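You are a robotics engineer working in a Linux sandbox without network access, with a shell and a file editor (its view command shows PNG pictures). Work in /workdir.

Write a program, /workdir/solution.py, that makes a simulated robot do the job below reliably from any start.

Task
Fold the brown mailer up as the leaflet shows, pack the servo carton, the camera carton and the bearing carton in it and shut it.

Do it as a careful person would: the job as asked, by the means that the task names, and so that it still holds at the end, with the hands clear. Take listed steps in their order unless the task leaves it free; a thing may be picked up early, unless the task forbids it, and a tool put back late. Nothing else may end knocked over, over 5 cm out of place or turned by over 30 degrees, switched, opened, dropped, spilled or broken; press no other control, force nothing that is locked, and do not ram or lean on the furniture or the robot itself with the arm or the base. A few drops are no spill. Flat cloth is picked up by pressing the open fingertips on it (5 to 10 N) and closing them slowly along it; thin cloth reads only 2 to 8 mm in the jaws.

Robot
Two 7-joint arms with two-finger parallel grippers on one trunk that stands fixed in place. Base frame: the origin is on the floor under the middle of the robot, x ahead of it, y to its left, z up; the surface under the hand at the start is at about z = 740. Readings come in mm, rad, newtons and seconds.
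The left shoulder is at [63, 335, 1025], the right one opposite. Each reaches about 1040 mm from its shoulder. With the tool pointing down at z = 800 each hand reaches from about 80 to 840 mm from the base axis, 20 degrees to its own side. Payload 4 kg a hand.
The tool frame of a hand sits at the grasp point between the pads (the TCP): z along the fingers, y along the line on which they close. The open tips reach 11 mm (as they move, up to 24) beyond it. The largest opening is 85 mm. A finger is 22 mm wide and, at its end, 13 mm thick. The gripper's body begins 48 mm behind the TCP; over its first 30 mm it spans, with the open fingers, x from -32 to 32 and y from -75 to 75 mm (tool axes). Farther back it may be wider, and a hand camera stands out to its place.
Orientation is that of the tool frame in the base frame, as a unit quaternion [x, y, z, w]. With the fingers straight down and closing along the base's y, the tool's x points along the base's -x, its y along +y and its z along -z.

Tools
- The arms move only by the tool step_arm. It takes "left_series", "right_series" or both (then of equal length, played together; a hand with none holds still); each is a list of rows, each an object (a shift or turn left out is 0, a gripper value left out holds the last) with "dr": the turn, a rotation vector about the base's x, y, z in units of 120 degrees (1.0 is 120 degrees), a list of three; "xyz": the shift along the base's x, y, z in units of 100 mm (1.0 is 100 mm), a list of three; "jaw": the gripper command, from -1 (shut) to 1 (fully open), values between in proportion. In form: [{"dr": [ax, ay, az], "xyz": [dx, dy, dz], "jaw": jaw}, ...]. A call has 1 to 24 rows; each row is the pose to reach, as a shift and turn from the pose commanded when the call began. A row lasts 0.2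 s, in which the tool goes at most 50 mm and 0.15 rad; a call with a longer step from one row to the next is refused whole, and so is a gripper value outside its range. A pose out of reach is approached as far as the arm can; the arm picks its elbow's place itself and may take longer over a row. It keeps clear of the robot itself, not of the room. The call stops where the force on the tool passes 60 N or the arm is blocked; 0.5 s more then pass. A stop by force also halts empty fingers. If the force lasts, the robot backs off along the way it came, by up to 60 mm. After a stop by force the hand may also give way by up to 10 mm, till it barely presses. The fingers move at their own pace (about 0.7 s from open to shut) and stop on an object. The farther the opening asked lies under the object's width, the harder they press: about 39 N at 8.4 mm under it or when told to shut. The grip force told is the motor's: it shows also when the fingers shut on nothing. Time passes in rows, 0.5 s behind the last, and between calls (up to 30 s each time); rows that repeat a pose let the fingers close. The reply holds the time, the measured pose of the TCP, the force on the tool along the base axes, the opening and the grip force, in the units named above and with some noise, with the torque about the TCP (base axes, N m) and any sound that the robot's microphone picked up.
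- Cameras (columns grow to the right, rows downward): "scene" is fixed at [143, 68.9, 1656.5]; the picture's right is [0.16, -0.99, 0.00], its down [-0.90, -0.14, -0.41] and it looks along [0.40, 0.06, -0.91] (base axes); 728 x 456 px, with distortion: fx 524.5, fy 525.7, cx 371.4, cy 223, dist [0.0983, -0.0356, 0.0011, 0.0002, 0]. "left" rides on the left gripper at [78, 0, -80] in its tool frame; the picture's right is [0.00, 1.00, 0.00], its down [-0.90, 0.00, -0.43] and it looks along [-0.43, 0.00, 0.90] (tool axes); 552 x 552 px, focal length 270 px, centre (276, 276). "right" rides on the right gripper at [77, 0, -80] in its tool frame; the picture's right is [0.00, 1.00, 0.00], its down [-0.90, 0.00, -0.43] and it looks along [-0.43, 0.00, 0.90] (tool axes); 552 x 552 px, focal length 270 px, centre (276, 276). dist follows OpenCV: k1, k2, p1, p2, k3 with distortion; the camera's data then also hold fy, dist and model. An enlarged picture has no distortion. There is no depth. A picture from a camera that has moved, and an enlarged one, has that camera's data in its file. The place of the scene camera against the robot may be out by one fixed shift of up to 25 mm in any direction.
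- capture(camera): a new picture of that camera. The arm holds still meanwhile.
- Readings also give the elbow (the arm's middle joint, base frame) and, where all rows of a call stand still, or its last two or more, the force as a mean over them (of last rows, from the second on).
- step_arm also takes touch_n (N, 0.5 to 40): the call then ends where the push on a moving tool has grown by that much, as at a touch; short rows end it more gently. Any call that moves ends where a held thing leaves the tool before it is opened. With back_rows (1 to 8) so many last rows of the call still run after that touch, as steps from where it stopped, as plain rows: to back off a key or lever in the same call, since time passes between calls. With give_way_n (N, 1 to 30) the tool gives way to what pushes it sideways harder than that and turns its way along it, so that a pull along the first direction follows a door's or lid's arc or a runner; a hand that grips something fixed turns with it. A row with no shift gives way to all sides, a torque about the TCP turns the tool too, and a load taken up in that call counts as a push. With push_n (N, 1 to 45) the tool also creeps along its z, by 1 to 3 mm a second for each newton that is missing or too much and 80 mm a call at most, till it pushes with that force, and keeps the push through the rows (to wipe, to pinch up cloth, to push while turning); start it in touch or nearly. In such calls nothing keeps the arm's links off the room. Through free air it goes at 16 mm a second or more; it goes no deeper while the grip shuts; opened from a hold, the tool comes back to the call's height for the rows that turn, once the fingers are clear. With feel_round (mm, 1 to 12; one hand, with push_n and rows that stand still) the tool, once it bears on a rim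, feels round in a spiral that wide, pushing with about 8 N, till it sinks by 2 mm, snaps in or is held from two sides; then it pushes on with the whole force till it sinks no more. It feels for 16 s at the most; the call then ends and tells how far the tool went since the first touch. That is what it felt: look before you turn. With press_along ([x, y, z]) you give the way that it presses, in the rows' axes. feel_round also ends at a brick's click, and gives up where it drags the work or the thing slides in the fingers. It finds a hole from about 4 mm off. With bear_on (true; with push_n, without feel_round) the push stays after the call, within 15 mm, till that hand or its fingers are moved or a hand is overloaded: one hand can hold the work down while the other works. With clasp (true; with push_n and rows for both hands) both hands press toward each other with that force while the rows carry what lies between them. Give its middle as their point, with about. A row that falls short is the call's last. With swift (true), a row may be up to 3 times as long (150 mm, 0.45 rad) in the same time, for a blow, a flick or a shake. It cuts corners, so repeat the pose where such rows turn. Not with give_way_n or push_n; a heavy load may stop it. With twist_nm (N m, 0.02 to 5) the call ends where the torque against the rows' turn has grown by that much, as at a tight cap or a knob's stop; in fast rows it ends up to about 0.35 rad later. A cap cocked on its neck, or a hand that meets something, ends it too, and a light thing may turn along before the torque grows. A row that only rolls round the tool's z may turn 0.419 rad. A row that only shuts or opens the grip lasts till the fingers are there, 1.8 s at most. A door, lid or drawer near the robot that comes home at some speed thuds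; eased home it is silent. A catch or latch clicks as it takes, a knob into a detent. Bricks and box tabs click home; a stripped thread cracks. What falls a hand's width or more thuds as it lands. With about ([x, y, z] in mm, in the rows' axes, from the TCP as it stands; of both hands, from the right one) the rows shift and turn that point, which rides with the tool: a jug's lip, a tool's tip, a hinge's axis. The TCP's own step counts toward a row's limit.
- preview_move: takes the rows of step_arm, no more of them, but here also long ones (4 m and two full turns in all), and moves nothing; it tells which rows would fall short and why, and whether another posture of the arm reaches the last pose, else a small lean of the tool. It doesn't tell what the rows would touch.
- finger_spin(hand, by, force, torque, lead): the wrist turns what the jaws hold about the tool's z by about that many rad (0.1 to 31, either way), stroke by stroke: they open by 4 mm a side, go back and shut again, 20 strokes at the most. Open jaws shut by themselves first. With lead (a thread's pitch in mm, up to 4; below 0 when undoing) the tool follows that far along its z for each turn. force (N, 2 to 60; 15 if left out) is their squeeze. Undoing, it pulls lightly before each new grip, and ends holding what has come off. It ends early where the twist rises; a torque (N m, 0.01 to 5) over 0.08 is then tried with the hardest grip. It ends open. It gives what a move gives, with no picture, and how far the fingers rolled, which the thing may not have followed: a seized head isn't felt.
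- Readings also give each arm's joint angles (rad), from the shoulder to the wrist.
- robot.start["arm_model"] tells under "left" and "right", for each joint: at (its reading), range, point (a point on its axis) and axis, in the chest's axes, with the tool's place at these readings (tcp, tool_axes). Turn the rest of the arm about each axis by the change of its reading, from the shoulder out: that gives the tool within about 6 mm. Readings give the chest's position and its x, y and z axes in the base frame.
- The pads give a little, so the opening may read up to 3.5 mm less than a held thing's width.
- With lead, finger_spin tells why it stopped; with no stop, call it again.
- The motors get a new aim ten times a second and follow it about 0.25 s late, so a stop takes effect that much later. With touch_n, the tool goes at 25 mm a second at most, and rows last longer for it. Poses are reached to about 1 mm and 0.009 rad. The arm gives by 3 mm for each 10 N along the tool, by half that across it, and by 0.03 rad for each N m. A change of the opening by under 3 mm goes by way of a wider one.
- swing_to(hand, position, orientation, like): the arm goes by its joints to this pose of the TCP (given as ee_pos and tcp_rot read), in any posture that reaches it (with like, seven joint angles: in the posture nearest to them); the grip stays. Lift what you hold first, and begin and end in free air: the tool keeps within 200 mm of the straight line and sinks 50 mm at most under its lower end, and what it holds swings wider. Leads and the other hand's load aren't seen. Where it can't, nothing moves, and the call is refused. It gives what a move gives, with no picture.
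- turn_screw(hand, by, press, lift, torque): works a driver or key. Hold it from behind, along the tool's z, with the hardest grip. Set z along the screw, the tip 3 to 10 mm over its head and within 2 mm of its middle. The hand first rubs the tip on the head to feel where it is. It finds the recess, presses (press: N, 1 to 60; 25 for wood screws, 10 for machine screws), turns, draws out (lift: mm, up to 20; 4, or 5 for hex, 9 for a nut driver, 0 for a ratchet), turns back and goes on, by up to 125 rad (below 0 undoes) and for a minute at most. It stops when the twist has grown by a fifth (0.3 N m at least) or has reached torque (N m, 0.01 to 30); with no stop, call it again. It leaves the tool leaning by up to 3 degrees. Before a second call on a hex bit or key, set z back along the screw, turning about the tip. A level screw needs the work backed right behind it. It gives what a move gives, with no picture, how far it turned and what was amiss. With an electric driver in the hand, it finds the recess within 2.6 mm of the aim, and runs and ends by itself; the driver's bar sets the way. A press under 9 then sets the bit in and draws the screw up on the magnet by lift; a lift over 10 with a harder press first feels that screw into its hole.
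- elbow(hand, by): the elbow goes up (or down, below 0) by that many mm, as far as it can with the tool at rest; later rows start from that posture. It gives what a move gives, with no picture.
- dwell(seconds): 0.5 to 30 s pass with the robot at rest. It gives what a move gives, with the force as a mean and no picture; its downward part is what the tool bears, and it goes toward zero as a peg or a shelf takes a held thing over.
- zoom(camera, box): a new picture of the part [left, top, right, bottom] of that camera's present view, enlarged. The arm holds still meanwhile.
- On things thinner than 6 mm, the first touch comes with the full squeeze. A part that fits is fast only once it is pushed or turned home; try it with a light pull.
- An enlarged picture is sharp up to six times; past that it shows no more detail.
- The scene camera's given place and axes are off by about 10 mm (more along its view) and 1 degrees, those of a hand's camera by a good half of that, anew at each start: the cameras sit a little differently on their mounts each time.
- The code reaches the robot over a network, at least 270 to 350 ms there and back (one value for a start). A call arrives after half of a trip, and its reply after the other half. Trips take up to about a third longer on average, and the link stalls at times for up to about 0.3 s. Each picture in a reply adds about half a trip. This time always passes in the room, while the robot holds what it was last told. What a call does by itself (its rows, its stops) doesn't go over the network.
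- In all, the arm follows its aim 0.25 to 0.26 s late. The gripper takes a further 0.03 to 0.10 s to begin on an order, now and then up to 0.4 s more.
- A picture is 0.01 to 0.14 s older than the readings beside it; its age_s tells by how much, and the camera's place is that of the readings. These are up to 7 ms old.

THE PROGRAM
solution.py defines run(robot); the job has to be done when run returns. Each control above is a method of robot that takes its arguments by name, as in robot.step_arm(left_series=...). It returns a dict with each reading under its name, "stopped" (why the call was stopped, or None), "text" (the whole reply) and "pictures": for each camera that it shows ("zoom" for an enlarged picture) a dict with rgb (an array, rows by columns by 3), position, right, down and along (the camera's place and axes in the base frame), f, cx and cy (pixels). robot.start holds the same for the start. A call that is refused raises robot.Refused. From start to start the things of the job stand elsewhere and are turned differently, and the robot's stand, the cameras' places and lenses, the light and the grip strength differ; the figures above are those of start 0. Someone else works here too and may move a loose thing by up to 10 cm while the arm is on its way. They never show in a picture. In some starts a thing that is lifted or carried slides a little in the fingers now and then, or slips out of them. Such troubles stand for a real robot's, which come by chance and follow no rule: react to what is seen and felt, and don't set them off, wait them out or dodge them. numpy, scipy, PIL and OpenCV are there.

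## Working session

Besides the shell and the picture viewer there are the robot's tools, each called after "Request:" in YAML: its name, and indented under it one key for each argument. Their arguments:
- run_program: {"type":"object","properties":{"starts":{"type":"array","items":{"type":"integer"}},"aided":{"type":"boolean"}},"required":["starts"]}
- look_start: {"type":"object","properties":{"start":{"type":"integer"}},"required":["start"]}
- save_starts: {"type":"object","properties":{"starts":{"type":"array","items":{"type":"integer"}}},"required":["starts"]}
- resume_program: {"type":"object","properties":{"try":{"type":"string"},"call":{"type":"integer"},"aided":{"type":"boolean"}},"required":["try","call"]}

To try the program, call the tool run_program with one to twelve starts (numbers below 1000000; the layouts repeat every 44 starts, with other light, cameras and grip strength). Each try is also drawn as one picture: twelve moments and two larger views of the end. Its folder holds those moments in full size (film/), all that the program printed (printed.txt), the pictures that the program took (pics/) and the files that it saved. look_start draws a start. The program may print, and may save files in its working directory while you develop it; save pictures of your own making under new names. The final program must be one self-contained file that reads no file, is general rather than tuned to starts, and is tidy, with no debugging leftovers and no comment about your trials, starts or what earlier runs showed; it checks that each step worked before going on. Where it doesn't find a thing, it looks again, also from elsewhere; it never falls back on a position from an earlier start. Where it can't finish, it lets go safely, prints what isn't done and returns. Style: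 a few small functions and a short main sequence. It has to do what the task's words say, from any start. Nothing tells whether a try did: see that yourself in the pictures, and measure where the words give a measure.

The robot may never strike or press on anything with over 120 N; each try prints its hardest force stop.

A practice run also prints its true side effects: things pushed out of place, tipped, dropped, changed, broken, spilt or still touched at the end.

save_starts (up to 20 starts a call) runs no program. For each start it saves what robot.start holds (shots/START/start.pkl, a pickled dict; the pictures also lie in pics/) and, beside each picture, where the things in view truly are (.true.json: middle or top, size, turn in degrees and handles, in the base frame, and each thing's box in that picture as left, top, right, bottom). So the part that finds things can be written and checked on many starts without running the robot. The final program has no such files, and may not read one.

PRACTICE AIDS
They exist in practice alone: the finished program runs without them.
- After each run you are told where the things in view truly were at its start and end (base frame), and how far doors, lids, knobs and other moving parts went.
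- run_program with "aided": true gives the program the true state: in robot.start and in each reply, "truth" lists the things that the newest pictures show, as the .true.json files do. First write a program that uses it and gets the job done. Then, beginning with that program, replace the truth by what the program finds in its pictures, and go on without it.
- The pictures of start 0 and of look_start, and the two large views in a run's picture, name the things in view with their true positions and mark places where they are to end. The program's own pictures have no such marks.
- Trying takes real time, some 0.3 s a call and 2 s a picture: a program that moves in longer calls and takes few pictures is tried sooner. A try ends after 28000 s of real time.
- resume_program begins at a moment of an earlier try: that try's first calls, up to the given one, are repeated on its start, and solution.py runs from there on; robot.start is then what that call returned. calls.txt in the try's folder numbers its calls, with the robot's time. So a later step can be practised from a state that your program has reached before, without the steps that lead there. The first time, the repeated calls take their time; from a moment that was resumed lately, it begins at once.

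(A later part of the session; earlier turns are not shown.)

Request:
run_program:
  starts: [529,533,537,541,545,549,553,557,561,565,569,570]

```text
start 529: the program ran to its end; ended at 1296 s after 594 calls; force stops 0; side effects: none; picture: runs/080_start529/film.png
truly, at the start (base frame, mm): brown mailer middle [362.0, 41.0, 741.0], turned -60.0 degrees; servo carton middle [616.0, -171.0, 750.0], turned -77.0 degrees; brown mailer inside top [365.0, 43.0, 742.0], turned -60.0 degrees; camera carton middle [364.0, -217.0, 748.0], turned 135.0 degrees; bearing carton middle [640.0, -253.0, 748.0], turned 41.0 degrees; brown mailer lid middle [501.0, 122.0, 741.0], turned to -0.0 degrees (shut 90.0, open 0.0); brown mailer tuck flap middle [568.0, 160.0, 741.0], turned to -0.0 degrees (shut 90.0, open 0.0); brown mailer left lid wing middle [452.0, 208.0, 741.0], turned to 0.0 degrees (shut 90.0, open 0.0); brown mailer back wall middle [432.0, 82.0, 741.0], turned to -0.0 degrees (shut 90.0, open 0.0); brown mailer right lid wing middle [552.0, 36.0, 741.0], turned to 0.0 degrees (shut 90.0, open 0.0); brown mailer left back ear middle [377.0, 173.0, 741.0], turned to 0.0 degrees (shut 90.0, open 0.0); brown mailer right back ear middle [484.0, -11.0, 741.0], turned to 0.0 degrees (shut 90.0, open 0.0); gear cover middle [538.0, 378.0, 756.0], turned -90.0 degrees; brown mailer left outer wall middle [303.0, 142.0, 741.0], turned to -0.0 degrees (shut 90.0, open 0.0); pin cap middle [410.0, 368.0, 752.0], turned 90.0 degrees; blue plug middle [529.0, -435.0, 745.0], turned -90.0 degrees
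truly, at the end (base frame, mm): brown mailer middle [471.0, 111.0, 741.0], turned -77.0 degrees; claw link middle [345.0, 445.0, 757.0], turned -90.0 degrees; gear arm middle [410.0, 445.0, 757.0], turned -90.0 degrees; brown mailer right wall top middle [490.0, 29.0, 802.0], turned to 84.7 degrees (shut 90.0, open 0.0); pin cap middle [345.0, 368.0, 752.0], turned 90.0 degrees; pin cap middle [410.0, 368.0, 752.0], turned 90.0 degrees; brown mailer right front ear middle [462.0, 22.0, 770.0], turned to 89.4 degrees (shut 90.0, open 0.0); parts board middle [460.0, 420.0, 747.0], turned -90.0 degrees; brown mailer right lid wing middle [489.0, 36.0, 778.0], turned to 90.7 degrees (shut 90.0, open 0.0); brown mailer right outer wall middle [491.0, 26.0, 772.0], turned to 89.6 degrees (shut 90.0, open 0.0); brown mailer right inner wall middle [489.0, 32.0, 773.0], turned to 94.6 degrees (shut 90.0, open 0.0); right claw finger middle [532.0, 462.0, 764.0], turned -90.0 degrees; brown mailer lid middle [471.0, 111.0, 800.0], turned to 91.5 degrees (shut 90.0, open 0.0); brown mailer front wall middle [421.0, 99.0, 771.0], turned to 89.7 degrees (shut 90.0, open 0.0); brown mailer tuck flap middle [423.0, 100.0, 771.0], turned to 88.1 degrees (shut 90.0, open 0.0); gear cover middle [538.0, 378.0, 756.0], turned -90.0 degrees
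truly, parts that move: brown mailer lid turns from 90 (shut) to 0 (open) degrees: -0 at the start, -0.2 to 91.6 on the way, 91.5 at the end; brown mailer tuck flap turns from 90 (shut) to 0 (open) degrees: -0 at the start, -39.3 to 117.5 on the way, 88.1 at the end; brown mailer left lid wing turns from 90 (shut) to 0 (open) degrees: 0 at the start, 0 to 164.7 on the way, 90.7 at the end; brown mailer back wall turns from 90 (shut) to 0 (open) degrees: -0 at the start, -0.1 to 91.3 on the way, 90.7 at the end; brown mailer right lid wing turns from 90 (shut) to 0 (open) degrees: 0 at the start, 0 to 163.9 on the way, 90.7 at the end; brown mailer left back ear turns from 90 (shut) to 0 (open) degrees: 0 at the start, -1.1 to 151 on the way, 90.1 at the end; brown mailer right back ear turns from 90 (shut) to 0 (open) degrees: 0 at the start, -4.6 to 147.4 on the way, 89.5 at the end; brown mailer left outer wall turns from 90 (shut) to 0 (open) degrees: -0 at the start, -0 to 90.6 on the way, 89.6 at the end
The mailer is folded, packed and shut.

start 533: the program ran to its end; ended at 1334 s after 624 calls; force stops 0; side effects: none; picture: runs/080_start533/film.png
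truly, at the start (base frame, mm): brown mailer middle [410.0, 283.0, 741.0], turned -107.0 degrees; servo carton middle [442.0, -26.0, 750.0], turned -147.0 degrees; brown mailer inside top [413.0, 282.0, 742.0], turned -107.0 degrees; camera carton middle [710.0, -7.0, 748.0], turned 25.0 degrees; bearing carton middle [563.0, 28.0, 748.0], turned -55.0 degrees; gear cover middle [538.0, 578.0, 756.0], turned -90.0 degrees; brown mailer left inner wall middle [462.0, 458.0, 741.0], turned to -0.0 degrees (shut 90.0, open 0.0); brown mailer left wall top middle [453.0, 427.0, 741.0], turned to -0.0 degrees (shut 90.0, open 0.0); pin cap middle [410.0, 568.0, 752.0], turned 90.0 degrees; brown mailer left outer wall middle [444.0, 396.0, 741.0], turned to -0.0 degrees (shut 90.0, open 0.0); parts board middle [460.0, 620.0, 747.0], turned -90.0 degrees; right claw finger middle [532.0, 662.0, 764.0], turned -90.0 degrees; brown mailer left back ear middle [517.0, 362.0, 741.0], turned to 0.0 degrees (shut 90.0, open 0.0); gear arm middle [410.0, 645.0, 757.0], turned -90.0 degrees; pin cap middle [345.0, 568.0, 752.0], turned 90.0 degrees; brown mailer left front ear middle [364.0, 408.0, 741.0], turned to -0.0 degrees (shut 90.0, open 0.0)
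truly, at the end (base frame, mm): brown mailer middle [496.0, 192.0, 741.0], turned -82.0 degrees; pin cap middle [345.0, 568.0, 752.0], turned 90.0 degrees; brown mailer left wall top middle [485.0, 276.0, 802.0], turned to 85.7 degrees (shut 90.0, open 0.0); claw link middle [345.0, 645.0, 757.0], turned -90.0 degrees; blue lead middle [421.0, -265.0, 742.0]; brown mailer left front ear middle [456.0, 272.0, 770.0], turned to 89.4 degrees (shut 90.0, open 0.0); parts board middle [460.0, 620.0, 747.0], turned -90.0 degrees; brown mailer right wall top middle [508.0, 108.0, 802.0], turned to 83.0 degrees (shut 90.0, open 0.0); gear cover middle [538.0, 578.0, 756.0], turned -90.0 degrees; brown mailer left outer wall middle [485.0, 279.0, 772.0], turned to 89.6 degrees (shut 90.0, open 0.0); brown mailer left inner wall middle [486.0, 272.0, 773.0], turned to 93.6 degrees (shut 90.0, open 0.0); brown mailer right front ear middle [479.0, 105.0, 770.0], turned to 89.4 degrees (shut 90.0, open 0.0); blue plug middle [529.0, -235.0, 745.0], turned -90.0 degrees; brown mailer right outer wall middle [508.0, 106.0, 772.0], turned to 89.6 degrees (shut 90.0, open 0.0); brown mailer right lid wing middle [507.0, 116.0, 778.0], turned to 91.6 degrees (shut 90.0, open 0.0); brown mailer right inner wall middle [507.0, 112.0, 773.0], turned to 96.3 degrees (shut 90.0, open 0.0)
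truly, parts that move: brown mailer left inner wall turns from 90 (shut) to 0 (open) degrees: -0 at the start, -0 to 126.2 on the way, 93.6 at the end; brown mailer left wall top turns from 90 (shut) to 0 (open) degrees: -0 at the start, -3.4 to 86.5 on the way, 85.7 at the end; brown mailer left outer wall turns from 90 (shut) to 0 (open) degrees: -0 at the start, -0 to 90.6 on the way, 89.6 at the end; brown mailer left back ear turns from 90 (shut) to 0 (open) degrees: 0 at the start, -1.2 to 151.2 on the way, 89.5 at the end; brown mailer left front ear turns from 90 (shut) to 0 (open) degrees: -0 at the start, -6.8 to 142.8 on the way, 89.4 at the end; brown mailer front wall turns from 90 (shut) to 0 (open) degrees: 0 at the start, 0 to 141.7 on the way, 89.2 at the end; brown mailer back wall turns from 90 (shut) to 0 (open) degrees: -0 at the start, -0.1 to 91.3 on the way, 91.1 at the end; brown mailer right outer wall turns from 90 (shut) to 0 (open) degrees: -0 at the start, -3.9 to 90.6 on the way, 89.6 at the end
The mailer is folded, packed and shut.

start 537: the program ran to its end; ended at 1063 s after 536 calls; force stops 0; side effects: none; picture: runs/080_start537/film.png
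truly, at the start (base frame, mm): brown mailer middle [345.0, 175.0, 741.0], turned -127.0 degrees; servo carton middle [452.0, -59.0, 750.0], turned -147.0 degrees; brown mailer inside top [348.0, 173.0, 742.0], turned -127.0 degrees; camera carton middle [535.0, -112.0, 748.0], turned 174.0 degrees; bearing carton middle [606.0, -52.0, 748.0], turned 28.0 degrees; brown mailer left wall top middle [435.0, 296.0, 741.0], turned to -0.0 degrees (shut 90.0, open 0.0); brown mailer left inner wall middle [454.0, 322.0, 741.0], turned to -0.0 degrees (shut 90.0, open 0.0); brown mailer left outer wall middle [415.0, 269.0, 741.0], turned to -0.0 degrees (shut 90.0, open 0.0); brown mailer left back ear middle [473.0, 213.0, 741.0], turned to 0.0 degrees (shut 90.0, open 0.0); brown mailer left front ear middle [344.0, 308.0, 741.0], turned to -0.0 degrees (shut 90.0, open 0.0); gear cover middle [488.0, 478.0, 756.0], turned -90.0 degrees; brown mailer left lid wing middle [535.0, 158.0, 741.0], turned to 0.0 degrees (shut 90.0, open 0.0); pin cap middle [360.0, 468.0, 752.0], turned 90.0 degrees; brown mailer right lid wing middle [416.0, -2.0, 741.0], turned to 0.0 degrees (shut 90.0, open 0.0); brown mailer back wall middle [411.0, 126.0, 741.0], turned to -0.0 degrees (shut 90.0, open 0.0); brown mailer front wall middle [280.0, 223.0, 741.0], turned to 0.0 degrees (shut 90.0, open 0.0)
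truly, at the end (base frame, mm): brown mailer middle [466.0, 145.0, 741.0], turned -77.0 degrees; servo carton middle [488.0, 104.0, 753.0], turned -168.0 degrees; brown mailer inside top [470.0, 145.0, 742.0], turned -77.0 degrees; camera carton middle [470.0, 190.0, 750.0], turned -167.0 degrees; bearing carton middle [481.0, 145.0, 750.0], turned 12.0 degrees; pin cap middle [360.0, 468.0, 752.0], turned 90.0 degrees; gear arm middle [360.0, 545.0, 757.0], turned -90.0 degrees; pin cap middle [295.0, 468.0, 752.0], turned 90.0 degrees; claw link middle [295.0, 545.0, 757.0], turned -90.0 degrees; parts board middle [410.0, 520.0, 747.0], turned -90.0 degrees; gear cover middle [488.0, 478.0, 756.0], turned -90.0 degrees; brown mailer right lid wing middle [547.0, 61.0, 852.0], turned to 1.2 degrees (shut 90.0, open 0.0); brown mailer right wall top middle [485.0, 62.0, 802.0], turned to 90.5 degrees (shut 90.0, open 0.0); right claw finger middle [482.0, 562.0, 764.0], turned -90.0 degrees; brown mailer left lid wing middle [504.0, 255.0, 852.0], turned to 0.0 degrees (shut 90.0, open 0.0); brown mailer right front ear middle [454.0, 55.0, 772.0], turned to 89.4 degrees (shut 90.0, open 0.0)
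truly, parts that move: brown mailer left wall top turns from 90 (shut) to 0 (open) degrees: -0 at the start, -3.2 to 91.6 on the way, 91.2 at the end; brown mailer left inner wall turns from 90 (shut) to 0 (open) degrees: -0 at the start, -0 to 127.3 on the way, 88.1 at the end; brown mailer left outer wall turns from 90 (shut) to 0 (open) degrees: -0 at the start, -0 to 90.5 on the way, 89.5 at the end; brown mailer left back ear turns from 90 (shut) to 0 (open) degrees: 0 at the start, -1.2 to 147 on the way, 89.4 at the end; brown mailer left front ear turns from 90 (shut) to 0 (open) degrees: -0 at the start, -8.5 to 151.4 on the way, 89.4 at the end; brown mailer left lid wing turns from 90 (shut) to 0 (open) degrees: 0 at the start, 0 to 0.1 on the way, 0 at the end; brown mailer right lid wing turns from 90 (shut) to 0 (open) degrees: 0 at the start, 0 to 6.2 on the way, 1.2 at the end; brown mailer back wall turns from 90 (shut) to 0 (open) degrees: -0 at the start, -0.1 to 92.4 on the way, 84.5 at the end
put_in: the bearing carton is not in the mailer
put_in: the bearing carton has fallen into the mailer
put_in: the bearing carton is not in the mailer
put_in: the bearing carton has fallen into the mailer
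put_in: the bearing carton is not in the mailer
Not done: pack the bearing carton, fold the wings and the tuck, shut the lid

start 541: the program ran to its end; ended at 1326 s after 620 calls; force stops 0; side effects: none; picture: runs/080_start541/film.png
truly, at the start (base frame, mm): brown mailer middle [377.0, 102.0, 741.0], turned -96.0 degrees; servo carton middle [315.0, -152.0, 750.0], turned -42.0 degrees; brown mailer inside top [381.0, 102.0, 742.0], turned -96.0 degrees; camera carton middle [419.0, -191.0, 748.0], turned 140.0 degrees; bearing carton middle [536.0, -194.0, 748.0], turned 143.0 degrees; brown mailer left lid wing middle [548.0, 185.0, 741.0], turned to 0.0 degrees (shut 90.0, open 0.0); brown mailer left back ear middle [467.0, 200.0, 741.0], turned to 0.0 degrees (shut 90.0, open 0.0); brown mailer lid middle [538.0, 86.0, 741.0], turned to -0.0 degrees (shut 90.0, open 0.0); brown mailer back wall middle [458.0, 94.0, 741.0], turned to -0.0 degrees (shut 90.0, open 0.0); brown mailer tuck flap middle [614.0, 78.0, 741.0], turned to -0.0 degrees (shut 90.0, open 0.0); brown mailer left outer wall middle [389.0, 219.0, 741.0], turned to -0.0 degrees (shut 90.0, open 0.0); blue plug middle [528.0, -385.0, 745.0], turned -90.0 degrees; brown mailer left wall top middle [392.0, 252.0, 741.0], turned to -0.0 degrees (shut 90.0, open 0.0); brown mailer left inner wall middle [395.0, 284.0, 741.0], turned to -0.0 degrees (shut 90.0, open 0.0); blue lead middle [421.0, -415.0, 742.0]; blue plug middle [528.0, -445.0, 745.0], turned -90.0 degrees
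truly, at the end (base frame, mm): brown mailer middle [472.0, 143.0, 741.0], turned -79.0 degrees; claw link middle [345.0, 495.0, 757.0], turned -90.0 degrees; gear arm middle [410.0, 495.0, 757.0], turned -90.0 degrees; pin cap middle [345.0, 418.0, 752.0], turned 90.0 degrees; pin cap middle [410.0, 418.0, 752.0], turned 90.0 degrees; brown mailer right wall top middle [488.0, 60.0, 802.0], turned to 84.8 degrees (shut 90.0, open 0.0); parts board middle [460.0, 470.0, 747.0], turned -90.0 degrees; right claw finger middle [532.0, 512.0, 764.0], turned -90.0 degrees; brown mailer right lid wing middle [488.0, 67.0, 778.0], turned to 91.0 degrees (shut 90.0, open 0.0); brown mailer right outer wall middle [489.0, 57.0, 772.0], turned to 89.6 degrees (shut 90.0, open 0.0); gear cover middle [538.0, 428.0, 756.0], turned -90.0 degrees; brown mailer right inner wall middle [488.0, 63.0, 773.0], turned to 94.5 degrees (shut 90.0, open 0.0); brown mailer left wall top middle [455.0, 225.0, 802.0], turned to 83.7 degrees (shut 90.0, open 0.0); brown mailer lid middle [472.0, 143.0, 800.0], turned to 90.8 degrees (shut 90.0, open 0.0); brown mailer tuck flap middle [424.0, 133.0, 772.0], turned to 88.7 degrees (shut 90.0, open 0.0); brown mailer front wall middle [421.0, 132.0, 771.0], turned to 89.8 degrees (shut 90.0, open 0.0)
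truly, parts that move: brown mailer left lid wing turns from 90 (shut) to 0 (open) degrees: 0 at the start, 0 to 165.5 on the way, 91.9 at the end; brown mailer left back ear turns from 90 (shut) to 0 (open) degrees: 0 at the start, -1.2 to 147.1 on the way, 90.8 at the end; brown mailer lid turns from 90 (shut) to 0 (open) degrees: -0 at the start, -0.2 to 91 on the way, 90.8 at the end; brown mailer back wall turns from 90 (shut) to 0 (open) degrees: -0 at the start, -0.1 to 92.6 on the way, 90.6 at the end; brown mailer tuck flap turns from 90 (shut) to 0 (open) degrees: -0 at the start, -37.3 to 120.3 on the way, 88.7 at the end; brown mailer left outer wall turns from 90 (shut) to 0 (open) degrees: -0 at the start, -0.1 to 90.6 on the way, 89.6 at the end; brown mailer left wall top turns from 90 (shut) to 0 (open) degrees: -0 at the start, -3 to 87.8 on the way, 83.7 at the end; brown mailer left inner wall turns from 90 (shut) to 0 (open) degrees: -0 at the start, -0 to 126.7 on the way, 95.6 at the end
fold_ear: the mailer has slid away
The mailer is folded, packed and shut.

start 545: the program ran to its end; ended at 1352 s after 642 calls; force stops 0; side effects: none; picture: runs/080_start545/film.png
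truly, at the start (base frame, mm): brown mailer middle [463.0, 261.0, 741.0], turned -83.0 degrees; servo carton middle [377.0, -72.0, 750.0], turned 135.0 degrees; brown mailer inside top [467.0, 261.0, 742.0], turned -83.0 degrees; camera carton middle [499.0, -35.0, 748.0], turned 110.0 degrees; bearing carton middle [393.0, 57.0, 748.0], turned -73.0 degrees; brown mailer right inner wall middle [484.0, 79.0, 741.0], turned to -0.0 degrees (shut 90.0, open 0.0); brown mailer right wall top middle [480.0, 111.0, 741.0], turned to -0.0 degrees (shut 90.0, open 0.0); brown mailer right outer wall middle [476.0, 144.0, 741.0], turned to -0.0 degrees (shut 90.0, open 0.0); brown mailer right front ear middle [396.0, 146.0, 741.0], turned to -0.0 degrees (shut 90.0, open 0.0); brown mailer left outer wall middle [450.0, 378.0, 741.0], turned to -0.0 degrees (shut 90.0, open 0.0); brown mailer left front ear middle [371.0, 358.0, 741.0], turned to -0.0 degrees (shut 90.0, open 0.0); brown mailer front wall middle [382.0, 251.0, 741.0], turned to 0.0 degrees (shut 90.0, open 0.0); brown mailer left wall top middle [446.0, 410.0, 741.0], turned to -0.0 degrees (shut 90.0, open 0.0); brown mailer left back ear middle [530.0, 376.0, 741.0], turned to 0.0 degrees (shut 90.0, open 0.0); brown mailer back wall middle [544.0, 270.0, 741.0], turned to -0.0 degrees (shut 90.0, open 0.0); brown mailer right back ear middle [554.0, 164.0, 741.0], turned to 0.0 degrees (shut 90.0, open 0.0)
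truly, at the end (base frame, mm): brown mailer middle [497.0, 193.0, 741.0], turned -80.0 degrees; pin cap middle [395.0, 518.0, 752.0], turned 90.0 degrees; pin cap middle [460.0, 518.0, 752.0], turned 90.0 degrees; gear arm middle [460.0, 595.0, 757.0], turned -90.0 degrees; brown mailer left wall top middle [483.0, 276.0, 802.0], turned to 86.9 degrees (shut 90.0, open 0.0); parts board middle [510.0, 570.0, 747.0], turned -90.0 degrees; brown mailer left front ear middle [454.0, 271.0, 770.0], turned to 89.4 degrees (shut 90.0, open 0.0); brown mailer right wall top middle [512.0, 109.0, 802.0], turned to 88.4 degrees (shut 90.0, open 0.0); brown mailer left outer wall middle [482.0, 278.0, 772.0], turned to 89.6 degrees (shut 90.0, open 0.0); brown mailer left lid wing middle [485.0, 269.0, 778.0], turned to 90.6 degrees (shut 90.0, open 0.0); brown mailer left inner wall middle [483.0, 272.0, 773.0], turned to 92.4 degrees (shut 90.0, open 0.0); brown mailer right front ear middle [483.0, 104.0, 770.0], turned to 89.4 degrees (shut 90.0, open 0.0); gear cover middle [588.0, 528.0, 756.0], turned -90.0 degrees; brown mailer right outer wall middle [512.0, 107.0, 772.0], turned to 89.5 degrees (shut 90.0, open 0.0); brown mailer right lid wing middle [512.0, 117.0, 777.0], turned to 91.5 degrees (shut 90.0, open 0.0); brown mailer right inner wall middle [511.0, 113.0, 772.0], turned to 90.9 degrees (shut 90.0, open 0.0)
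truly, parts that move: brown mailer right inner wall turns from 90 (shut) to 0 (open) degrees: -0 at the start, -0 to 128.4 on the way, 90.9 at the end; brown mailer right wall top turns from 90 (shut) to 0 (open) degrees: -0 at the start, -3.5 to 90 on the way, 88.4 at the end; brown mailer right outer wall turns from 90 (shut) to 0 (open) degrees: -0 at the start, -0.1 to 90.5 on the way, 89.5 at the end; brown mailer right front ear turns from 90 (shut) to 0 (open) degrees: -0 at the start, -11.9 to 154 on the way, 89.4 at the end; brown mailer left outer wall turns from 90 (shut) to 0 (open) degrees: -0 at the start, -0 to 90.5 on the way, 89.6 at the end; brown mailer left front ear turns from 90 (shut) to 0 (open) degrees: -0 at the start, -11.9 to 148.1 on the way, 89.4 at the end; brown mailer front wall turns from 90 (shut) to 0 (open) degrees: 0 at the start, 0 to 144.1 on the way, 90.1 at the end; brown mailer left wall top turns from 90 (shut) to 0 (open) degrees: -0 at the start, -3.7 to 87.7 on the way, 86.9 at the end
fold_ear: the mailer has slid away
The mailer is folded, packed and shut.

start 549: the program ran to its end; ended at 1329 s after 614 calls; force stops 0; side effects: none; picture: runs/080_start549/film.png
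truly, at the start (base frame, mm): brown mailer middle [456.0, 126.0, 741.0], turned -92.0 degrees; servo carton middle [515.0, -161.0, 750.0], turned 57.0 degrees; brown mailer inside top [460.0, 126.0, 742.0], turned -92.0 degrees; camera carton middle [593.0, -195.0, 748.0], turned -164.0 degrees; bearing carton middle [414.0, -190.0, 748.0], turned 55.0 degrees; brown mailer left outer wall middle [459.0, 244.0, 741.0], turned to -0.0 degrees (shut 90.0, open 0.0); brown mailer left back ear middle [539.0, 231.0, 741.0], turned to 0.0 degrees (shut 90.0, open 0.0); brown mailer left wall top middle [460.0, 277.0, 741.0], turned to -0.0 degrees (shut 90.0, open 0.0); brown mailer left inner wall middle [461.0, 309.0, 741.0], turned to -0.0 degrees (shut 90.0, open 0.0); brown mailer back wall middle [538.0, 124.0, 741.0], turned to -0.0 degrees (shut 90.0, open 0.0); brown mailer left front ear middle [379.0, 235.0, 741.0], turned to -0.0 degrees (shut 90.0, open 0.0); brown mailer left lid wing middle [621.0, 221.0, 741.0], turned to 0.0 degrees (shut 90.0, open 0.0); brown mailer front wall middle [375.0, 128.0, 741.0], turned to 0.0 degrees (shut 90.0, open 0.0); brown mailer lid middle [618.0, 122.0, 741.0], turned to -0.0 degrees (shut 90.0, open 0.0); pin cap middle [460.0, 418.0, 752.0], turned 90.0 degrees; brown mailer right inner wall middle [451.0, -57.0, 741.0], turned to -0.0 degrees (shut 90.0, open 0.0)
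truly, at the end (base frame, mm): claw link middle [395.0, 495.0, 757.0], turned -90.0 degrees; pin cap middle [395.0, 418.0, 752.0], turned 90.0 degrees; gear arm middle [460.0, 495.0, 757.0], turned -90.0 degrees; pin cap middle [460.0, 418.0, 752.0], turned 90.0 degrees; brown mailer right wall top middle [489.0, 57.0, 802.0], turned to 86.4 degrees (shut 90.0, open 0.0); brown mailer right front ear middle [460.0, 51.0, 770.0], turned to 89.4 degrees (shut 90.0, open 0.0); parts board middle [510.0, 470.0, 747.0], turned -90.0 degrees; brown mailer right lid wing middle [488.0, 65.0, 777.0], turned to 90.2 degrees (shut 90.0, open 0.0); brown mailer right outer wall middle [489.0, 55.0, 772.0], turned to 89.6 degrees (shut 90.0, open 0.0); brown mailer right inner wall middle [488.0, 61.0, 773.0], turned to 92.9 degrees (shut 90.0, open 0.0); brown mailer lid middle [471.0, 140.0, 800.0], turned to 91.2 degrees (shut 90.0, open 0.0); brown mailer left wall top middle [453.0, 223.0, 802.0], turned to 89.4 degrees (shut 90.0, open 0.0); right claw finger middle [582.0, 512.0, 764.0], turned -90.0 degrees; brown mailer front wall middle [421.0, 129.0, 771.0], turned to 89.3 degrees (shut 90.0, open 0.0); brown mailer tuck flap middle [423.0, 130.0, 771.0], turned to 88.4 degrees (shut 90.0, open 0.0); gear cover middle [588.0, 428.0, 756.0], turned -90.0 degrees
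truly, parts that move: brown mailer left outer wall turns from 90 (shut) to 0 (open) degrees: -0 at the start, -0 to 90.6 on the way, 89.5 at the end; brown mailer left back ear turns from 90 (shut) to 0 (open) degrees: 0 at the start, -1 to 148.5 on the way, 90.7 at the end; brown mailer left wall top turns from 90 (shut) to 0 (open) degrees: -0 at the start, -3.4 to 90.1 on the way, 89.4 at the end; brown mailer left inner wall turns from 90 (shut) to 0 (open) degrees: -0 at the start, -0 to 126.6 on the way, 90 at the end; brown mailer back wall turns from 90 (shut) to 0 (open) degrees: -0 at the start, -0.1 to 92.4 on the way, 91.1 at the end; brown mailer left front ear turns from 90 (shut) to 0 (open) degrees: -0 at the start, -12 to 144.2 on the way, 89.4 at the end; brown mailer left lid wing turns from 90 (shut) to 0 (open) degrees: 0 at the start, 0 to 162.2 on the way, 89.1 at the end; brown mailer front wall turns from 90 (shut) to 0 (open) degrees: 0 at the start, 0 to 144.1 on the way, 89.3 at the end
put_in: the servo carton is not in the fingers
put_in: the servo carton is not in the fingers
The mailer is folded, packed and shut.

start 553: the program ran to its end; ended at 1277 s after 610 calls; force stops 0; side effects: none; picture: runs/080_start553/film.png
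truly, at the start (base frame, mm): brown mailer middle [302.0, 108.0, 741.0], turned -85.0 degrees; servo carton middle [496.0, -80.0, 750.0], turned -127.0 degrees; brown mailer inside top [306.0, 108.0, 742.0], turned -85.0 degrees; camera carton middle [649.0, -53.0, 748.0], turned -156.0 degrees; bearing carton middle [369.0, -140.0, 748.0], turned 177.0 degrees; brown mailer tuck flap middle [540.0, 131.0, 741.0], turned to -0.0 degrees (shut 90.0, open 0.0); brown mailer left lid wing middle [454.0, 222.0, 741.0], turned to 0.0 degrees (shut 90.0, open 0.0); brown mailer lid middle [463.0, 123.0, 741.0], turned to -0.0 degrees (shut 90.0, open 0.0); blue plug middle [479.0, -335.0, 745.0], turned -90.0 degrees; leaflet middle [744.0, 237.0, 873.0], turned -88.0 degrees; brown mailer left back ear middle [372.0, 222.0, 741.0], turned to 0.0 degrees (shut 90.0, open 0.0); brown mailer back wall middle [384.0, 116.0, 741.0], turned to -0.0 degrees (shut 90.0, open 0.0); brown mailer right lid wing middle [473.0, 24.0, 741.0], turned to 0.0 degrees (shut 90.0, open 0.0); blue plug middle [479.0, -395.0, 745.0], turned -90.0 degrees; brown mailer right inner wall middle [320.0, -74.0, 741.0], turned to -0.0 degrees (shut 90.0, open 0.0); brown mailer right back ear middle [392.0, 9.0, 741.0], turned to 0.0 degrees (shut 90.0, open 0.0)
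truly, at the end (base frame, mm): brown mailer middle [471.0, 142.0, 741.0], turned -78.0 degrees; parts board middle [410.0, 520.0, 747.0], turned -90.0 degrees; gear cover middle [488.0, 478.0, 756.0], turned -90.0 degrees; brown mailer right wall top middle [489.0, 59.0, 802.0], turned to 88.7 degrees (shut 90.0, open 0.0); brown mailer right front ear middle [461.0, 53.0, 770.0], turned to 89.4 degrees (shut 90.0, open 0.0); brown mailer right outer wall middle [489.0, 57.0, 772.0], turned to 89.5 degrees (shut 90.0, open 0.0); brown mailer right lid wing middle [488.0, 67.0, 777.0], turned to 91.4 degrees (shut 90.0, open 0.0); brown mailer right inner wall middle [488.0, 63.0, 772.0], turned to 90.6 degrees (shut 90.0, open 0.0); brown mailer left wall top middle [454.0, 225.0, 802.0], turned to 87.0 degrees (shut 90.0, open 0.0); brown mailer lid middle [472.0, 142.0, 800.0], turned to 91.9 degrees (shut 90.0, open 0.0); brown mailer front wall middle [421.0, 131.0, 771.0], turned to 90.1 degrees (shut 90.0, open 0.0); brown mailer tuck flap middle [424.0, 132.0, 771.0], turned to 87.6 degrees (shut 90.0, open 0.0); brown mailer left outer wall middle [453.0, 227.0, 772.0], turned to 89.6 degrees (shut 90.0, open 0.0); brown mailer left front ear middle [425.0, 218.0, 770.0], turned to 89.4 degrees (shut 90.0, open 0.0); brown mailer left lid wing middle [457.0, 217.0, 778.0], turned to 91.2 degrees (shut 90.0, open 0.0); brown mailer left inner wall middle [454.0, 221.0, 773.0], turned to 92.3 degrees (shut 90.0, open 0.0)
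truly, parts that move: brown mailer tuck flap turns from 90 (shut) to 0 (open) degrees: -0 at the start, -36.1 to 115.3 on the way, 87.6 at the end; brown mailer left lid wing turns from 90 (shut) to 0 (open) degrees: 0 at the start, 0 to 164.8 on the way, 91.2 at the end; brown mailer lid turns from 90 (shut) to 0 (open) degrees: -0 at the start, -0.2 to 92 on the way, 91.9 at the end; brown mailer left back ear turns from 90 (shut) to 0 (open) degrees: 0 at the start, -1 to 143.2 on the way, 91.1 at the end; brown mailer back wall turns from 90 (shut) to 0 (open) degrees: -0 at the start, -0.1 to 142.1 on the way, 90.3 at the end; brown mailer right lid wing turns from 90 (shut) to 0 (open) degrees: 0 at the start, 0 to 161.8 on the way, 91.4 at the end; brown mailer right inner wall turns from 90 (shut) to 0 (open) degrees: -0 at the start, -0 to 126.9 on the way, 90.6 at the end; brown mailer right back ear turns from 90 (shut) to 0 (open) degrees: 0 at the start, -8.4 to 148.1 on the way, 89.5 at the end
The mailer is folded, packed and shut.

start 557: the program ran to its end; ended at 1351 s after 597 calls; force stops 0; side effects: none; picture: runs/080_start557/film.png
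truly, at the start (base frame, mm): brown mailer middle [532.0, 154.0, 741.0], turned -168.0 degrees; servo carton middle [631.0, -133.0, 750.0], turned -45.0 degrees; brown mailer inside top [533.0, 150.0, 742.0], turned -168.0 degrees; camera carton middle [621.0, -231.0, 748.0], turned 53.0 degrees; bearing carton middle [714.0, -181.0, 748.0], turned 63.0 degrees; brown mailer front wall middle [515.0, 234.0, 741.0], turned to 0.0 degrees (shut 90.0, open 0.0); brown mailer right front ear middle [411.0, 210.0, 741.0], turned to -0.0 degrees (shut 90.0, open 0.0); brown mailer right outer wall middle [417.0, 130.0, 741.0], turned to -0.0 degrees (shut 90.0, open 0.0); brown mailer left front ear middle [620.0, 254.0, 741.0], turned to -0.0 degrees (shut 90.0, open 0.0); brown mailer back wall middle [549.0, 74.0, 741.0], turned to -0.0 degrees (shut 90.0, open 0.0); brown mailer right wall top middle [385.0, 123.0, 741.0], turned to -0.0 degrees (shut 90.0, open 0.0); brown mailer left outer wall middle [647.0, 178.0, 741.0], turned to -0.0 degrees (shut 90.0, open 0.0); brown mailer right back ear middle [444.0, 54.0, 741.0], turned to 0.0 degrees (shut 90.0, open 0.0); brown mailer right inner wall middle [353.0, 116.0, 741.0], turned to -0.0 degrees (shut 90.0, open 0.0); brown mailer left wall top middle [679.0, 185.0, 741.0], turned to -0.0 degrees (shut 90.0, open 0.0); brown mailer tuck flap middle [581.0, -79.0, 741.0], turned to -0.0 degrees (shut 90.0, open 0.0)
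truly, at the end (base frame, mm): brown mailer middle [470.0, 139.0, 741.0], turned -77.0 degrees; claw link middle [445.0, 495.0, 757.0], turned -90.0 degrees; pin cap middle [445.0, 418.0, 752.0], turned 90.0 degrees; brown mailer right wall top middle [489.0, 57.0, 802.0], turned to 83.6 degrees (shut 90.0, open 0.0); gear arm middle [510.0, 495.0, 757.0], turned -90.0 degrees; pin cap middle [510.0, 418.0, 752.0], turned 90.0 degrees; brown mailer right front ear middle [461.0, 51.0, 770.0], turned to 89.5 degrees (shut 90.0, open 0.0); brown mailer right outer wall middle [489.0, 54.0, 772.0], turned to 89.6 degrees (shut 90.0, open 0.0); brown mailer right lid wing middle [489.0, 65.0, 778.0], turned to 91.5 degrees (shut 90.0, open 0.0); brown mailer right inner wall middle [488.0, 60.0, 773.0], turned to 95.7 degrees (shut 90.0, open 0.0); parts board middle [560.0, 470.0, 747.0], turned -90.0 degrees; brown mailer left wall top middle [452.0, 222.0, 802.0], turned to 85.1 degrees (shut 90.0, open 0.0); brown mailer lid middle [472.0, 140.0, 800.0], turned to 92.1 degrees (shut 90.0, open 0.0); brown mailer front wall middle [421.0, 128.0, 771.0], turned to 91.0 degrees (shut 90.0, open 0.0); brown mailer tuck flap middle [423.0, 129.0, 772.0], turned to 87.4 degrees (shut 90.0, open 0.0); brown mailer left outer wall middle [451.0, 225.0, 772.0], turned to 89.6 degrees (shut 90.0, open 0.0)
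truly, parts that move: brown mailer front wall turns from 90 (shut) to 0 (open) degrees: 0 at the start, 0 to 144 on the way, 91 at the end; brown mailer right front ear turns from 90 (shut) to 0 (open) degrees: -0 at the start, -12.9 to 149.8 on the way, 89.5 at the end; brown mailer right outer wall turns from 90 (shut) to 0 (open) degrees: -0 at the start, -0.2 to 90.5 on the way, 89.6 at the end; brown mailer left front ear turns from 90 (shut) to 0 (open) degrees: -0 at the start, -11.8 to 139.8 on the way, 89.5 at the end; brown mailer back wall turns from 90 (shut) to 0 (open) degrees: -0 at the start, -0.1 to 91.3 on the way, 89.5 at the end; brown mailer right wall top turns from 90 (shut) to 0 (open) degrees: -0 at the start, -3.3 to 88.2 on the way, 83.6 at the end; brown mailer left outer wall turns from 90 (shut) to 0 (open) degrees: -0 at the start, -0 to 90.6 on the way, 89.6 at the end; brown mailer right back ear turns from 90 (shut) to 0 (open) degrees: 0 at the start, -4.2 to 147.4 on the way, 89.4 at the end
The mailer is folded, packed and shut.

start 561: the program ran to its end; ended at 1346 s after 612 calls; force stops 0; side effects: none; picture: runs/080_start561/film.png
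truly, at the start (base frame, mm): brown mailer middle [380.0, 164.0, 741.0], turned -53.0 degrees; servo carton middle [588.0, 31.0, 750.0], turned 139.0 degrees; brown mailer inside top [383.0, 167.0, 742.0], turned -53.0 degrees; camera carton middle [274.0, -95.0, 748.0], turned -125.0 degrees; bearing carton middle [418.0, -82.0, 748.0], turned -117.0 degrees; brown mailer lid middle [508.0, 262.0, 741.0], turned to -0.0 degrees (shut 90.0, open 0.0); brown mailer left lid wing middle [449.0, 341.0, 741.0], turned to 0.0 degrees (shut 90.0, open 0.0); brown mailer tuck flap middle [570.0, 308.0, 741.0], turned to -0.0 degrees (shut 90.0, open 0.0); brown mailer back wall middle [445.0, 214.0, 741.0], turned to -0.0 degrees (shut 90.0, open 0.0); brown mailer left back ear middle [379.0, 297.0, 741.0], turned to 0.0 degrees (shut 90.0, open 0.0); blue plug middle [478.0, -285.0, 745.0], turned -90.0 degrees; brown mailer right lid wing middle [569.0, 183.0, 741.0], turned to 0.0 degrees (shut 90.0, open 0.0); brown mailer right back ear middle [508.0, 128.0, 741.0], turned to 0.0 degrees (shut 90.0, open 0.0); leaflet middle [762.0, 244.0, 873.0], turned -93.0 degrees; blue plug middle [478.0, -345.0, 745.0], turned -90.0 degrees; brown mailer left outer wall middle [309.0, 258.0, 741.0], turned to -0.0 degrees (shut 90.0, open 0.0)
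truly, at the end (base frame, mm): brown mailer middle [497.0, 191.0, 741.0], turned -83.0 degrees; gear cover middle [488.0, 528.0, 756.0], turned -90.0 degrees; parts board middle [410.0, 570.0, 747.0], turned -90.0 degrees; brown mailer left wall top middle [486.0, 275.0, 802.0], turned to 85.2 degrees (shut 90.0, open 0.0); brown mailer right wall top middle [507.0, 107.0, 802.0], turned to 85.5 degrees (shut 90.0, open 0.0); brown mailer left front ear middle [457.0, 271.0, 770.0], turned to 89.4 degrees (shut 90.0, open 0.0); brown mailer left outer wall middle [486.0, 278.0, 772.0], turned to 89.6 degrees (shut 90.0, open 0.0); brown mailer left inner wall middle [486.0, 272.0, 773.0], turned to 94.1 degrees (shut 90.0, open 0.0); brown mailer right front ear middle [478.0, 104.0, 770.0], turned to 89.4 degrees (shut 90.0, open 0.0); blue plug middle [478.0, -285.0, 745.0], turned -90.0 degrees; brown mailer right outer wall middle [508.0, 105.0, 772.0], turned to 89.6 degrees (shut 90.0, open 0.0); blue lead middle [371.0, -315.0, 742.0]; brown mailer right lid wing middle [507.0, 115.0, 777.0], turned to 90.2 degrees (shut 90.0, open 0.0); brown mailer right inner wall middle [507.0, 111.0, 773.0], turned to 93.8 degrees (shut 90.0, open 0.0); brown mailer lid middle [497.0, 191.0, 800.0], turned to 91.1 degrees (shut 90.0, open 0.0); blue plug middle [478.0, -345.0, 745.0], turned -90.0 degrees
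truly, parts that move: brown mailer lid turns from 90 (shut) to 0 (open) degrees: -0 at the start, -0.1 to 91.3 on the way, 91.1 at the end; brown mailer left lid wing turns from 90 (shut) to 0 (open) degrees: 0 at the start, 0 to 162.8 on the way, 90 at the end; brown mailer tuck flap turns from 90 (shut) to 0 (open) degrees: -0 at the start, -36.9 to 114.3 on the way, 88.2 at the end; brown mailer back wall turns from 90 (shut) to 0 (open) degrees: -0 at the start, -0.1 to 92.4 on the way, 91.1 at the end; brown mailer left back ear turns from 90 (shut) to 0 (open) degrees: 0 at the start, -1 to 145.7 on the way, 90.3 at the end; brown mailer right lid wing turns from 90 (shut) to 0 (open) degrees: 0 at the start, 0 to 163.7 on the way, 90.2 at the end; brown mailer right back ear turns from 90 (shut) to 0 (open) degrees: 0 at the start, -8.2 to 145.3 on the way, 89.5 at the end; brown mailer left outer wall turns from 90 (shut) to 0 (open) degrees: -0 at the start, -0 to 90.6 on the way, 89.6 at the end
The mailer is folded, packed and shut.

start 565: the program ran to its end; ended at 229 s after 133 calls; force stops 0; side effects: none; picture: runs/080_start565/film.png
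truly, at the start (base frame, mm): brown mailer middle [303.0, 188.0, 741.0], turned -106.0 degrees; servo carton middle [375.0, -76.0, 750.0], turned -46.0 degrees; brown mailer inside top [307.0, 187.0, 742.0], turned -106.0 degrees; camera carton middle [503.0, -65.0, 748.0], turned 156.0 degrees; bearing carton middle [659.0, -49.0, 748.0], turned 178.0 degrees; blue plug middle [479.0, -285.0, 745.0], turned -90.0 degrees; brown mailer left lid wing middle [487.0, 239.0, 741.0], turned to 0.0 degrees (shut 90.0, open 0.0); brown mailer left back ear middle [410.0, 268.0, 741.0], turned to 0.0 degrees (shut 90.0, open 0.0); blue plug middle [479.0, -345.0, 745.0], turned -90.0 degrees; brown mailer right lid wing middle [432.0, 47.0, 741.0], turned to 0.0 degrees (shut 90.0, open 0.0); gear cover middle [488.0, 528.0, 756.0], turned -90.0 degrees; brown mailer left inner wall middle [354.0, 364.0, 741.0], turned to -0.0 degrees (shut 90.0, open 0.0); leaflet middle [762.0, 220.0, 873.0], turned -89.0 degrees; blue lead middle [371.0, -315.0, 742.0]; brown mailer left wall top middle [345.0, 333.0, 741.0], turned to -0.0 degrees (shut 90.0, open 0.0); brown mailer left outer wall middle [336.0, 301.0, 741.0], turned to -0.0 degrees (shut 90.0, open 0.0)
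truly, at the end (base frame, mm): brown mailer middle [303.0, 188.0, 741.0], turned -106.0 degrees; servo carton middle [375.0, -76.0, 750.0], turned -46.0 degrees; brown mailer inside top [307.0, 187.0, 742.0], turned -106.0 degrees; camera carton middle [507.0, -104.0, 748.0], turned -167.0 degrees; bearing carton middle [659.0, -49.0, 748.0], turned 178.0 degrees; pin cap middle [360.0, 518.0, 752.0], turned 90.0 degrees; pin cap middle [295.0, 518.0, 752.0], turned 90.0 degrees; gear arm middle [360.0, 595.0, 757.0], turned -90.0 degrees; gear cover middle [488.0, 528.0, 756.0], turned -90.0 degrees; parts board middle [410.0, 570.0, 747.0], turned -90.0 degrees; brown mailer left inner wall middle [354.0, 364.0, 741.0], turned to -0.0 degrees (shut 90.0, open 0.0); claw link middle [295.0, 595.0, 757.0], turned -90.0 degrees; brown mailer left wall top middle [345.0, 333.0, 741.0], turned to -0.0 degrees (shut 90.0, open 0.0); right claw finger middle [482.0, 612.0, 764.0], turned -90.0 degrees; brown mailer right lid wing middle [432.0, 47.0, 741.0], turned to 0.0 degrees (shut 90.0, open 0.0); brown mailer right inner wall middle [253.0, 12.0, 741.0], turned to -0.0 degrees (shut 90.0, open 0.0)
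truly, parts that move: brown mailer left lid wing turns from 90 (shut) to 0 (open) degrees: 0 at the start, 0 to 0 on the way, 0 at the end; brown mailer left back ear turns from 90 (shut) to 0 (open) degrees: 0 at the start, 0 to 0 on the way, 0 at the end; brown mailer right lid wing turns from 90 (shut) to 0 (open) degrees: 0 at the start, 0 to 0 on the way, 0 at the end; brown mailer left inner wall turns from 90 (shut) to 0 (open) degrees: -0 at the start, -0 to -0 on the way, -0 at the end; brown mailer left wall top turns from 90 (shut) to 0 (open) degrees: -0 at the start, -0 to -0 on the way, -0 at the end; brown mailer left outer wall turns from 90 (shut) to 0 (open) degrees: -0 at the start, -0 to -0 on the way, -0 at the end; brown mailer right inner wall turns from 90 (shut) to 0 (open) degrees: -0 at the start, -0 to -0 on the way, -0 at the end; brown mailer back wall turns from 90 (shut) to 0 (open) degrees: -0 at the start, -0 to -0 on the way, -0 at the end
make_room: the servo carton is not found
make_room: the servo carton is not found
make_room: the servo carton is not found
make_room: the servo carton is not found
make_room: the servo carton is not found
Not done: raise the front wall, raise the back wall, fold the ears in, lock the side walls, pack the servo carton, pack the camera carton, pack the bearing carton, fold the wings and the tuck, shut the lid

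start 569: the program ran to its end; ended at 1321 s after 605 calls; force stops 0; side effects: none; picture: runs/080_start569/film.png
truly, at the start (base frame, mm): brown mailer middle [518.0, 130.0, 741.0], turned -77.0 degrees; servo carton middle [605.0, -131.0, 750.0], turned 56.0 degrees; brown mailer inside top [522.0, 131.0, 742.0], turned -77.0 degrees; camera carton middle [410.0, -104.0, 748.0], turned 172.0 degrees; bearing carton middle [728.0, -119.0, 748.0], turned -6.0 degrees; brown mailer left wall top middle [483.0, 277.0, 741.0], turned to -0.0 degrees (shut 90.0, open 0.0); brown mailer left outer wall middle [491.0, 245.0, 741.0], turned to -0.0 degrees (shut 90.0, open 0.0); brown mailer left inner wall middle [476.0, 308.0, 741.0], turned to -0.0 degrees (shut 90.0, open 0.0); brown mailer left front ear middle [416.0, 216.0, 741.0], turned to -0.0 degrees (shut 90.0, open 0.0); brown mailer left back ear middle [571.0, 253.0, 741.0], turned to 0.0 degrees (shut 90.0, open 0.0); pin cap middle [445.0, 418.0, 752.0], turned 90.0 degrees; pin cap middle [510.0, 418.0, 752.0], turned 90.0 degrees; brown mailer right front ear middle [465.0, 8.0, 741.0], turned to -0.0 degrees (shut 90.0, open 0.0); brown mailer right inner wall middle [561.0, -47.0, 741.0], turned to -0.0 degrees (shut 90.0, open 0.0); brown mailer front wall middle [439.0, 112.0, 741.0], turned to 0.0 degrees (shut 90.0, open 0.0); brown mailer back wall middle [597.0, 149.0, 741.0], turned to -0.0 degrees (shut 90.0, open 0.0)
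truly, at the end (base frame, mm): brown mailer middle [471.0, 141.0, 741.0], turned -78.0 degrees; claw link middle [445.0, 495.0, 757.0], turned -90.0 degrees; pin cap middle [445.0, 418.0, 752.0], turned 90.0 degrees; brown mailer right wall top middle [489.0, 58.0, 802.0], turned to 85.2 degrees (shut 90.0, open 0.0); gear arm middle [510.0, 495.0, 757.0], turned -90.0 degrees; brown mailer right front ear middle [460.0, 52.0, 770.0], turned to 89.4 degrees (shut 90.0, open 0.0); pin cap middle [510.0, 418.0, 752.0], turned 90.0 degrees; brown mailer right lid wing middle [488.0, 66.0, 777.0], turned to 89.9 degrees (shut 90.0, open 0.0); brown mailer right outer wall middle [489.0, 56.0, 772.0], turned to 89.6 degrees (shut 90.0, open 0.0); brown mailer right inner wall middle [488.0, 62.0, 773.0], turned to 94.1 degrees (shut 90.0, open 0.0); parts board middle [560.0, 470.0, 747.0], turned -90.0 degrees; brown mailer left wall top middle [454.0, 224.0, 802.0], turned to 88.6 degrees (shut 90.0, open 0.0); brown mailer lid middle [471.0, 141.0, 800.0], turned to 91.1 degrees (shut 90.0, open 0.0); brown mailer front wall middle [421.0, 130.0, 771.0], turned to 89.2 degrees (shut 90.0, open 0.0); brown mailer tuck flap middle [423.0, 131.0, 771.0], turned to 88.5 degrees (shut 90.0, open 0.0); brown mailer left outer wall middle [453.0, 226.0, 772.0], turned to 89.5 degrees (shut 90.0, open 0.0)
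truly, parts that move: brown mailer left wall top turns from 90 (shut) to 0 (open) degrees: -0 at the start, -2.9 to 89.5 on the way, 88.6 at the end; brown mailer left outer wall turns from 90 (shut) to 0 (open) degrees: -0 at the start, -0.1 to 90.5 on the way, 89.5 at the end; brown mailer left inner wall turns from 90 (shut) to 0 (open) degrees: -0 at the start, -0 to 127.7 on the way, 90.7 at the end; brown mailer left front ear turns from 90 (shut) to 0 (open) degrees: -0 at the start, -7.3 to 148.6 on the way, 89.4 at the end; brown mailer left back ear turns from 90 (shut) to 0 (open) degrees: 0 at the start, -0.9 to 145.8 on the way, 91.2 at the end; brown mailer right front ear turns from 90 (shut) to 0 (open) degrees: -0 at the start, -7.3 to 151.2 on the way, 89.4 at the end; brown mailer right inner wall turns from 90 (shut) to 0 (open) degrees: -0 at the start, -0 to 129.7 on the way, 94.1 at the end; brown mailer front wall turns from 90 (shut) to 0 (open) degrees: 0 at the start, 0 to 141.9 on the way, 89.2 at the end
The mailer is folded, packed and shut.

start 570: the program ran to its end; ended at 1349 s after 636 calls; force stops 0; side effects: none; picture: runs/080_start570/film.png
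truly, at the start (base frame, mm): brown mailer middle [404.0, 188.0, 741.0], turned -149.0 degrees; servo carton middle [348.0, -33.0, 750.0], turned -175.0 degrees; brown mailer inside top [406.0, 185.0, 742.0], turned -149.0 degrees; camera carton middle [495.0, -200.0, 748.0], turned 40.0 degrees; bearing carton middle [624.0, -99.0, 748.0], turned -43.0 degrees; brown mailer left inner wall middle [561.0, 282.0, 741.0], turned to -0.0 degrees (shut 90.0, open 0.0); brown mailer left wall top middle [533.0, 266.0, 741.0], turned to -0.0 degrees (shut 90.0, open 0.0); brown mailer left front ear middle [454.0, 311.0, 741.0], turned to -0.0 degrees (shut 90.0, open 0.0); brown mailer left outer wall middle [505.0, 249.0, 741.0], turned to -0.0 degrees (shut 90.0, open 0.0); gear cover middle [538.0, 478.0, 756.0], turned -90.0 degrees; pin cap middle [410.0, 468.0, 752.0], turned 90.0 degrees; brown mailer left back ear middle [537.0, 174.0, 741.0], turned to 0.0 degrees (shut 90.0, open 0.0); brown mailer front wall middle [362.0, 258.0, 741.0], turned to 0.0 degrees (shut 90.0, open 0.0); brown mailer tuck flap middle [527.0, -16.0, 741.0], turned to -0.0 degrees (shut 90.0, open 0.0); parts board middle [460.0, 520.0, 747.0], turned -90.0 degrees; right claw finger middle [532.0, 562.0, 764.0], turned -90.0 degrees
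truly, at the end (base frame, mm): pin cap middle [345.0, 468.0, 752.0], turned 90.0 degrees; pin cap middle [410.0, 468.0, 752.0], turned 90.0 degrees; claw link middle [345.0, 545.0, 757.0], turned -90.0 degrees; gear arm middle [410.0, 545.0, 757.0], turned -90.0 degrees; parts board middle [460.0, 520.0, 747.0], turned -90.0 degrees; brown mailer right wall top middle [496.0, 71.0, 802.0], turned to 86.1 degrees (shut 90.0, open 0.0); gear cover middle [538.0, 478.0, 756.0], turned -90.0 degrees; brown mailer right front ear middle [469.0, 66.0, 769.0], turned to 89.5 degrees (shut 90.0, open 0.0); right claw finger middle [532.0, 562.0, 764.0], turned -90.0 degrees; brown mailer right outer wall middle [497.0, 69.0, 772.0], turned to 89.6 degrees (shut 90.0, open 0.0); brown mailer right lid wing middle [497.0, 79.0, 778.0], turned to 91.1 degrees (shut 90.0, open 0.0); brown mailer right inner wall middle [496.0, 75.0, 773.0], turned to 93.2 degrees (shut 90.0, open 0.0); brown mailer left wall top middle [464.0, 237.0, 802.0], turned to 84.4 degrees (shut 90.0, open 0.0); brown mailer left outer wall middle [463.0, 240.0, 772.0], turned to 89.6 degrees (shut 90.0, open 0.0); brown mailer left front ear middle [436.0, 232.0, 769.0], turned to 89.5 degrees (shut 90.0, open 0.0); brown mailer left lid wing middle [467.0, 230.0, 778.0], turned to 90.3 degrees (shut 90.0, open 0.0)
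truly, parts that move: brown mailer left inner wall turns from 90 (shut) to 0 (open) degrees: -0 at the start, -0 to 127.7 on the way, 94.8 at the end; brown mailer left wall top turns from 90 (shut) to 0 (open) degrees: -0 at the start, -3.1 to 88.3 on the way, 84.4 at the end; brown mailer left front ear turns from 90 (shut) to 0 (open) degrees: -0 at the start, -6.6 to 152.2 on the way, 89.5 at the end; brown mailer left outer wall turns from 90 (shut) to 0 (open) degrees: -0 at the start, -0 to 90.5 on the way, 89.6 at the end; brown mailer left back ear turns from 90 (shut) to 0 (open) degrees: 0 at the start, -0.9 to 153.4 on the way, 89.5 at the end; brown mailer front wall turns from 90 (shut) to 0 (open) degrees: 0 at the start, 0 to 141.5 on the way, 91.2 at the end; brown mailer tuck flap turns from 90 (shut) to 0 (open) degrees: -0 at the start, -37 to 117.8 on the way, 87.1 at the end; brown mailer right lid wing turns from 90 (shut) to 0 (open) degrees: 0 at the start, 0 to 162.5 on the way, 91.1 at the end
put_in: the camera carton does not stay in its place
The mailer is folded, packed and shut.
```

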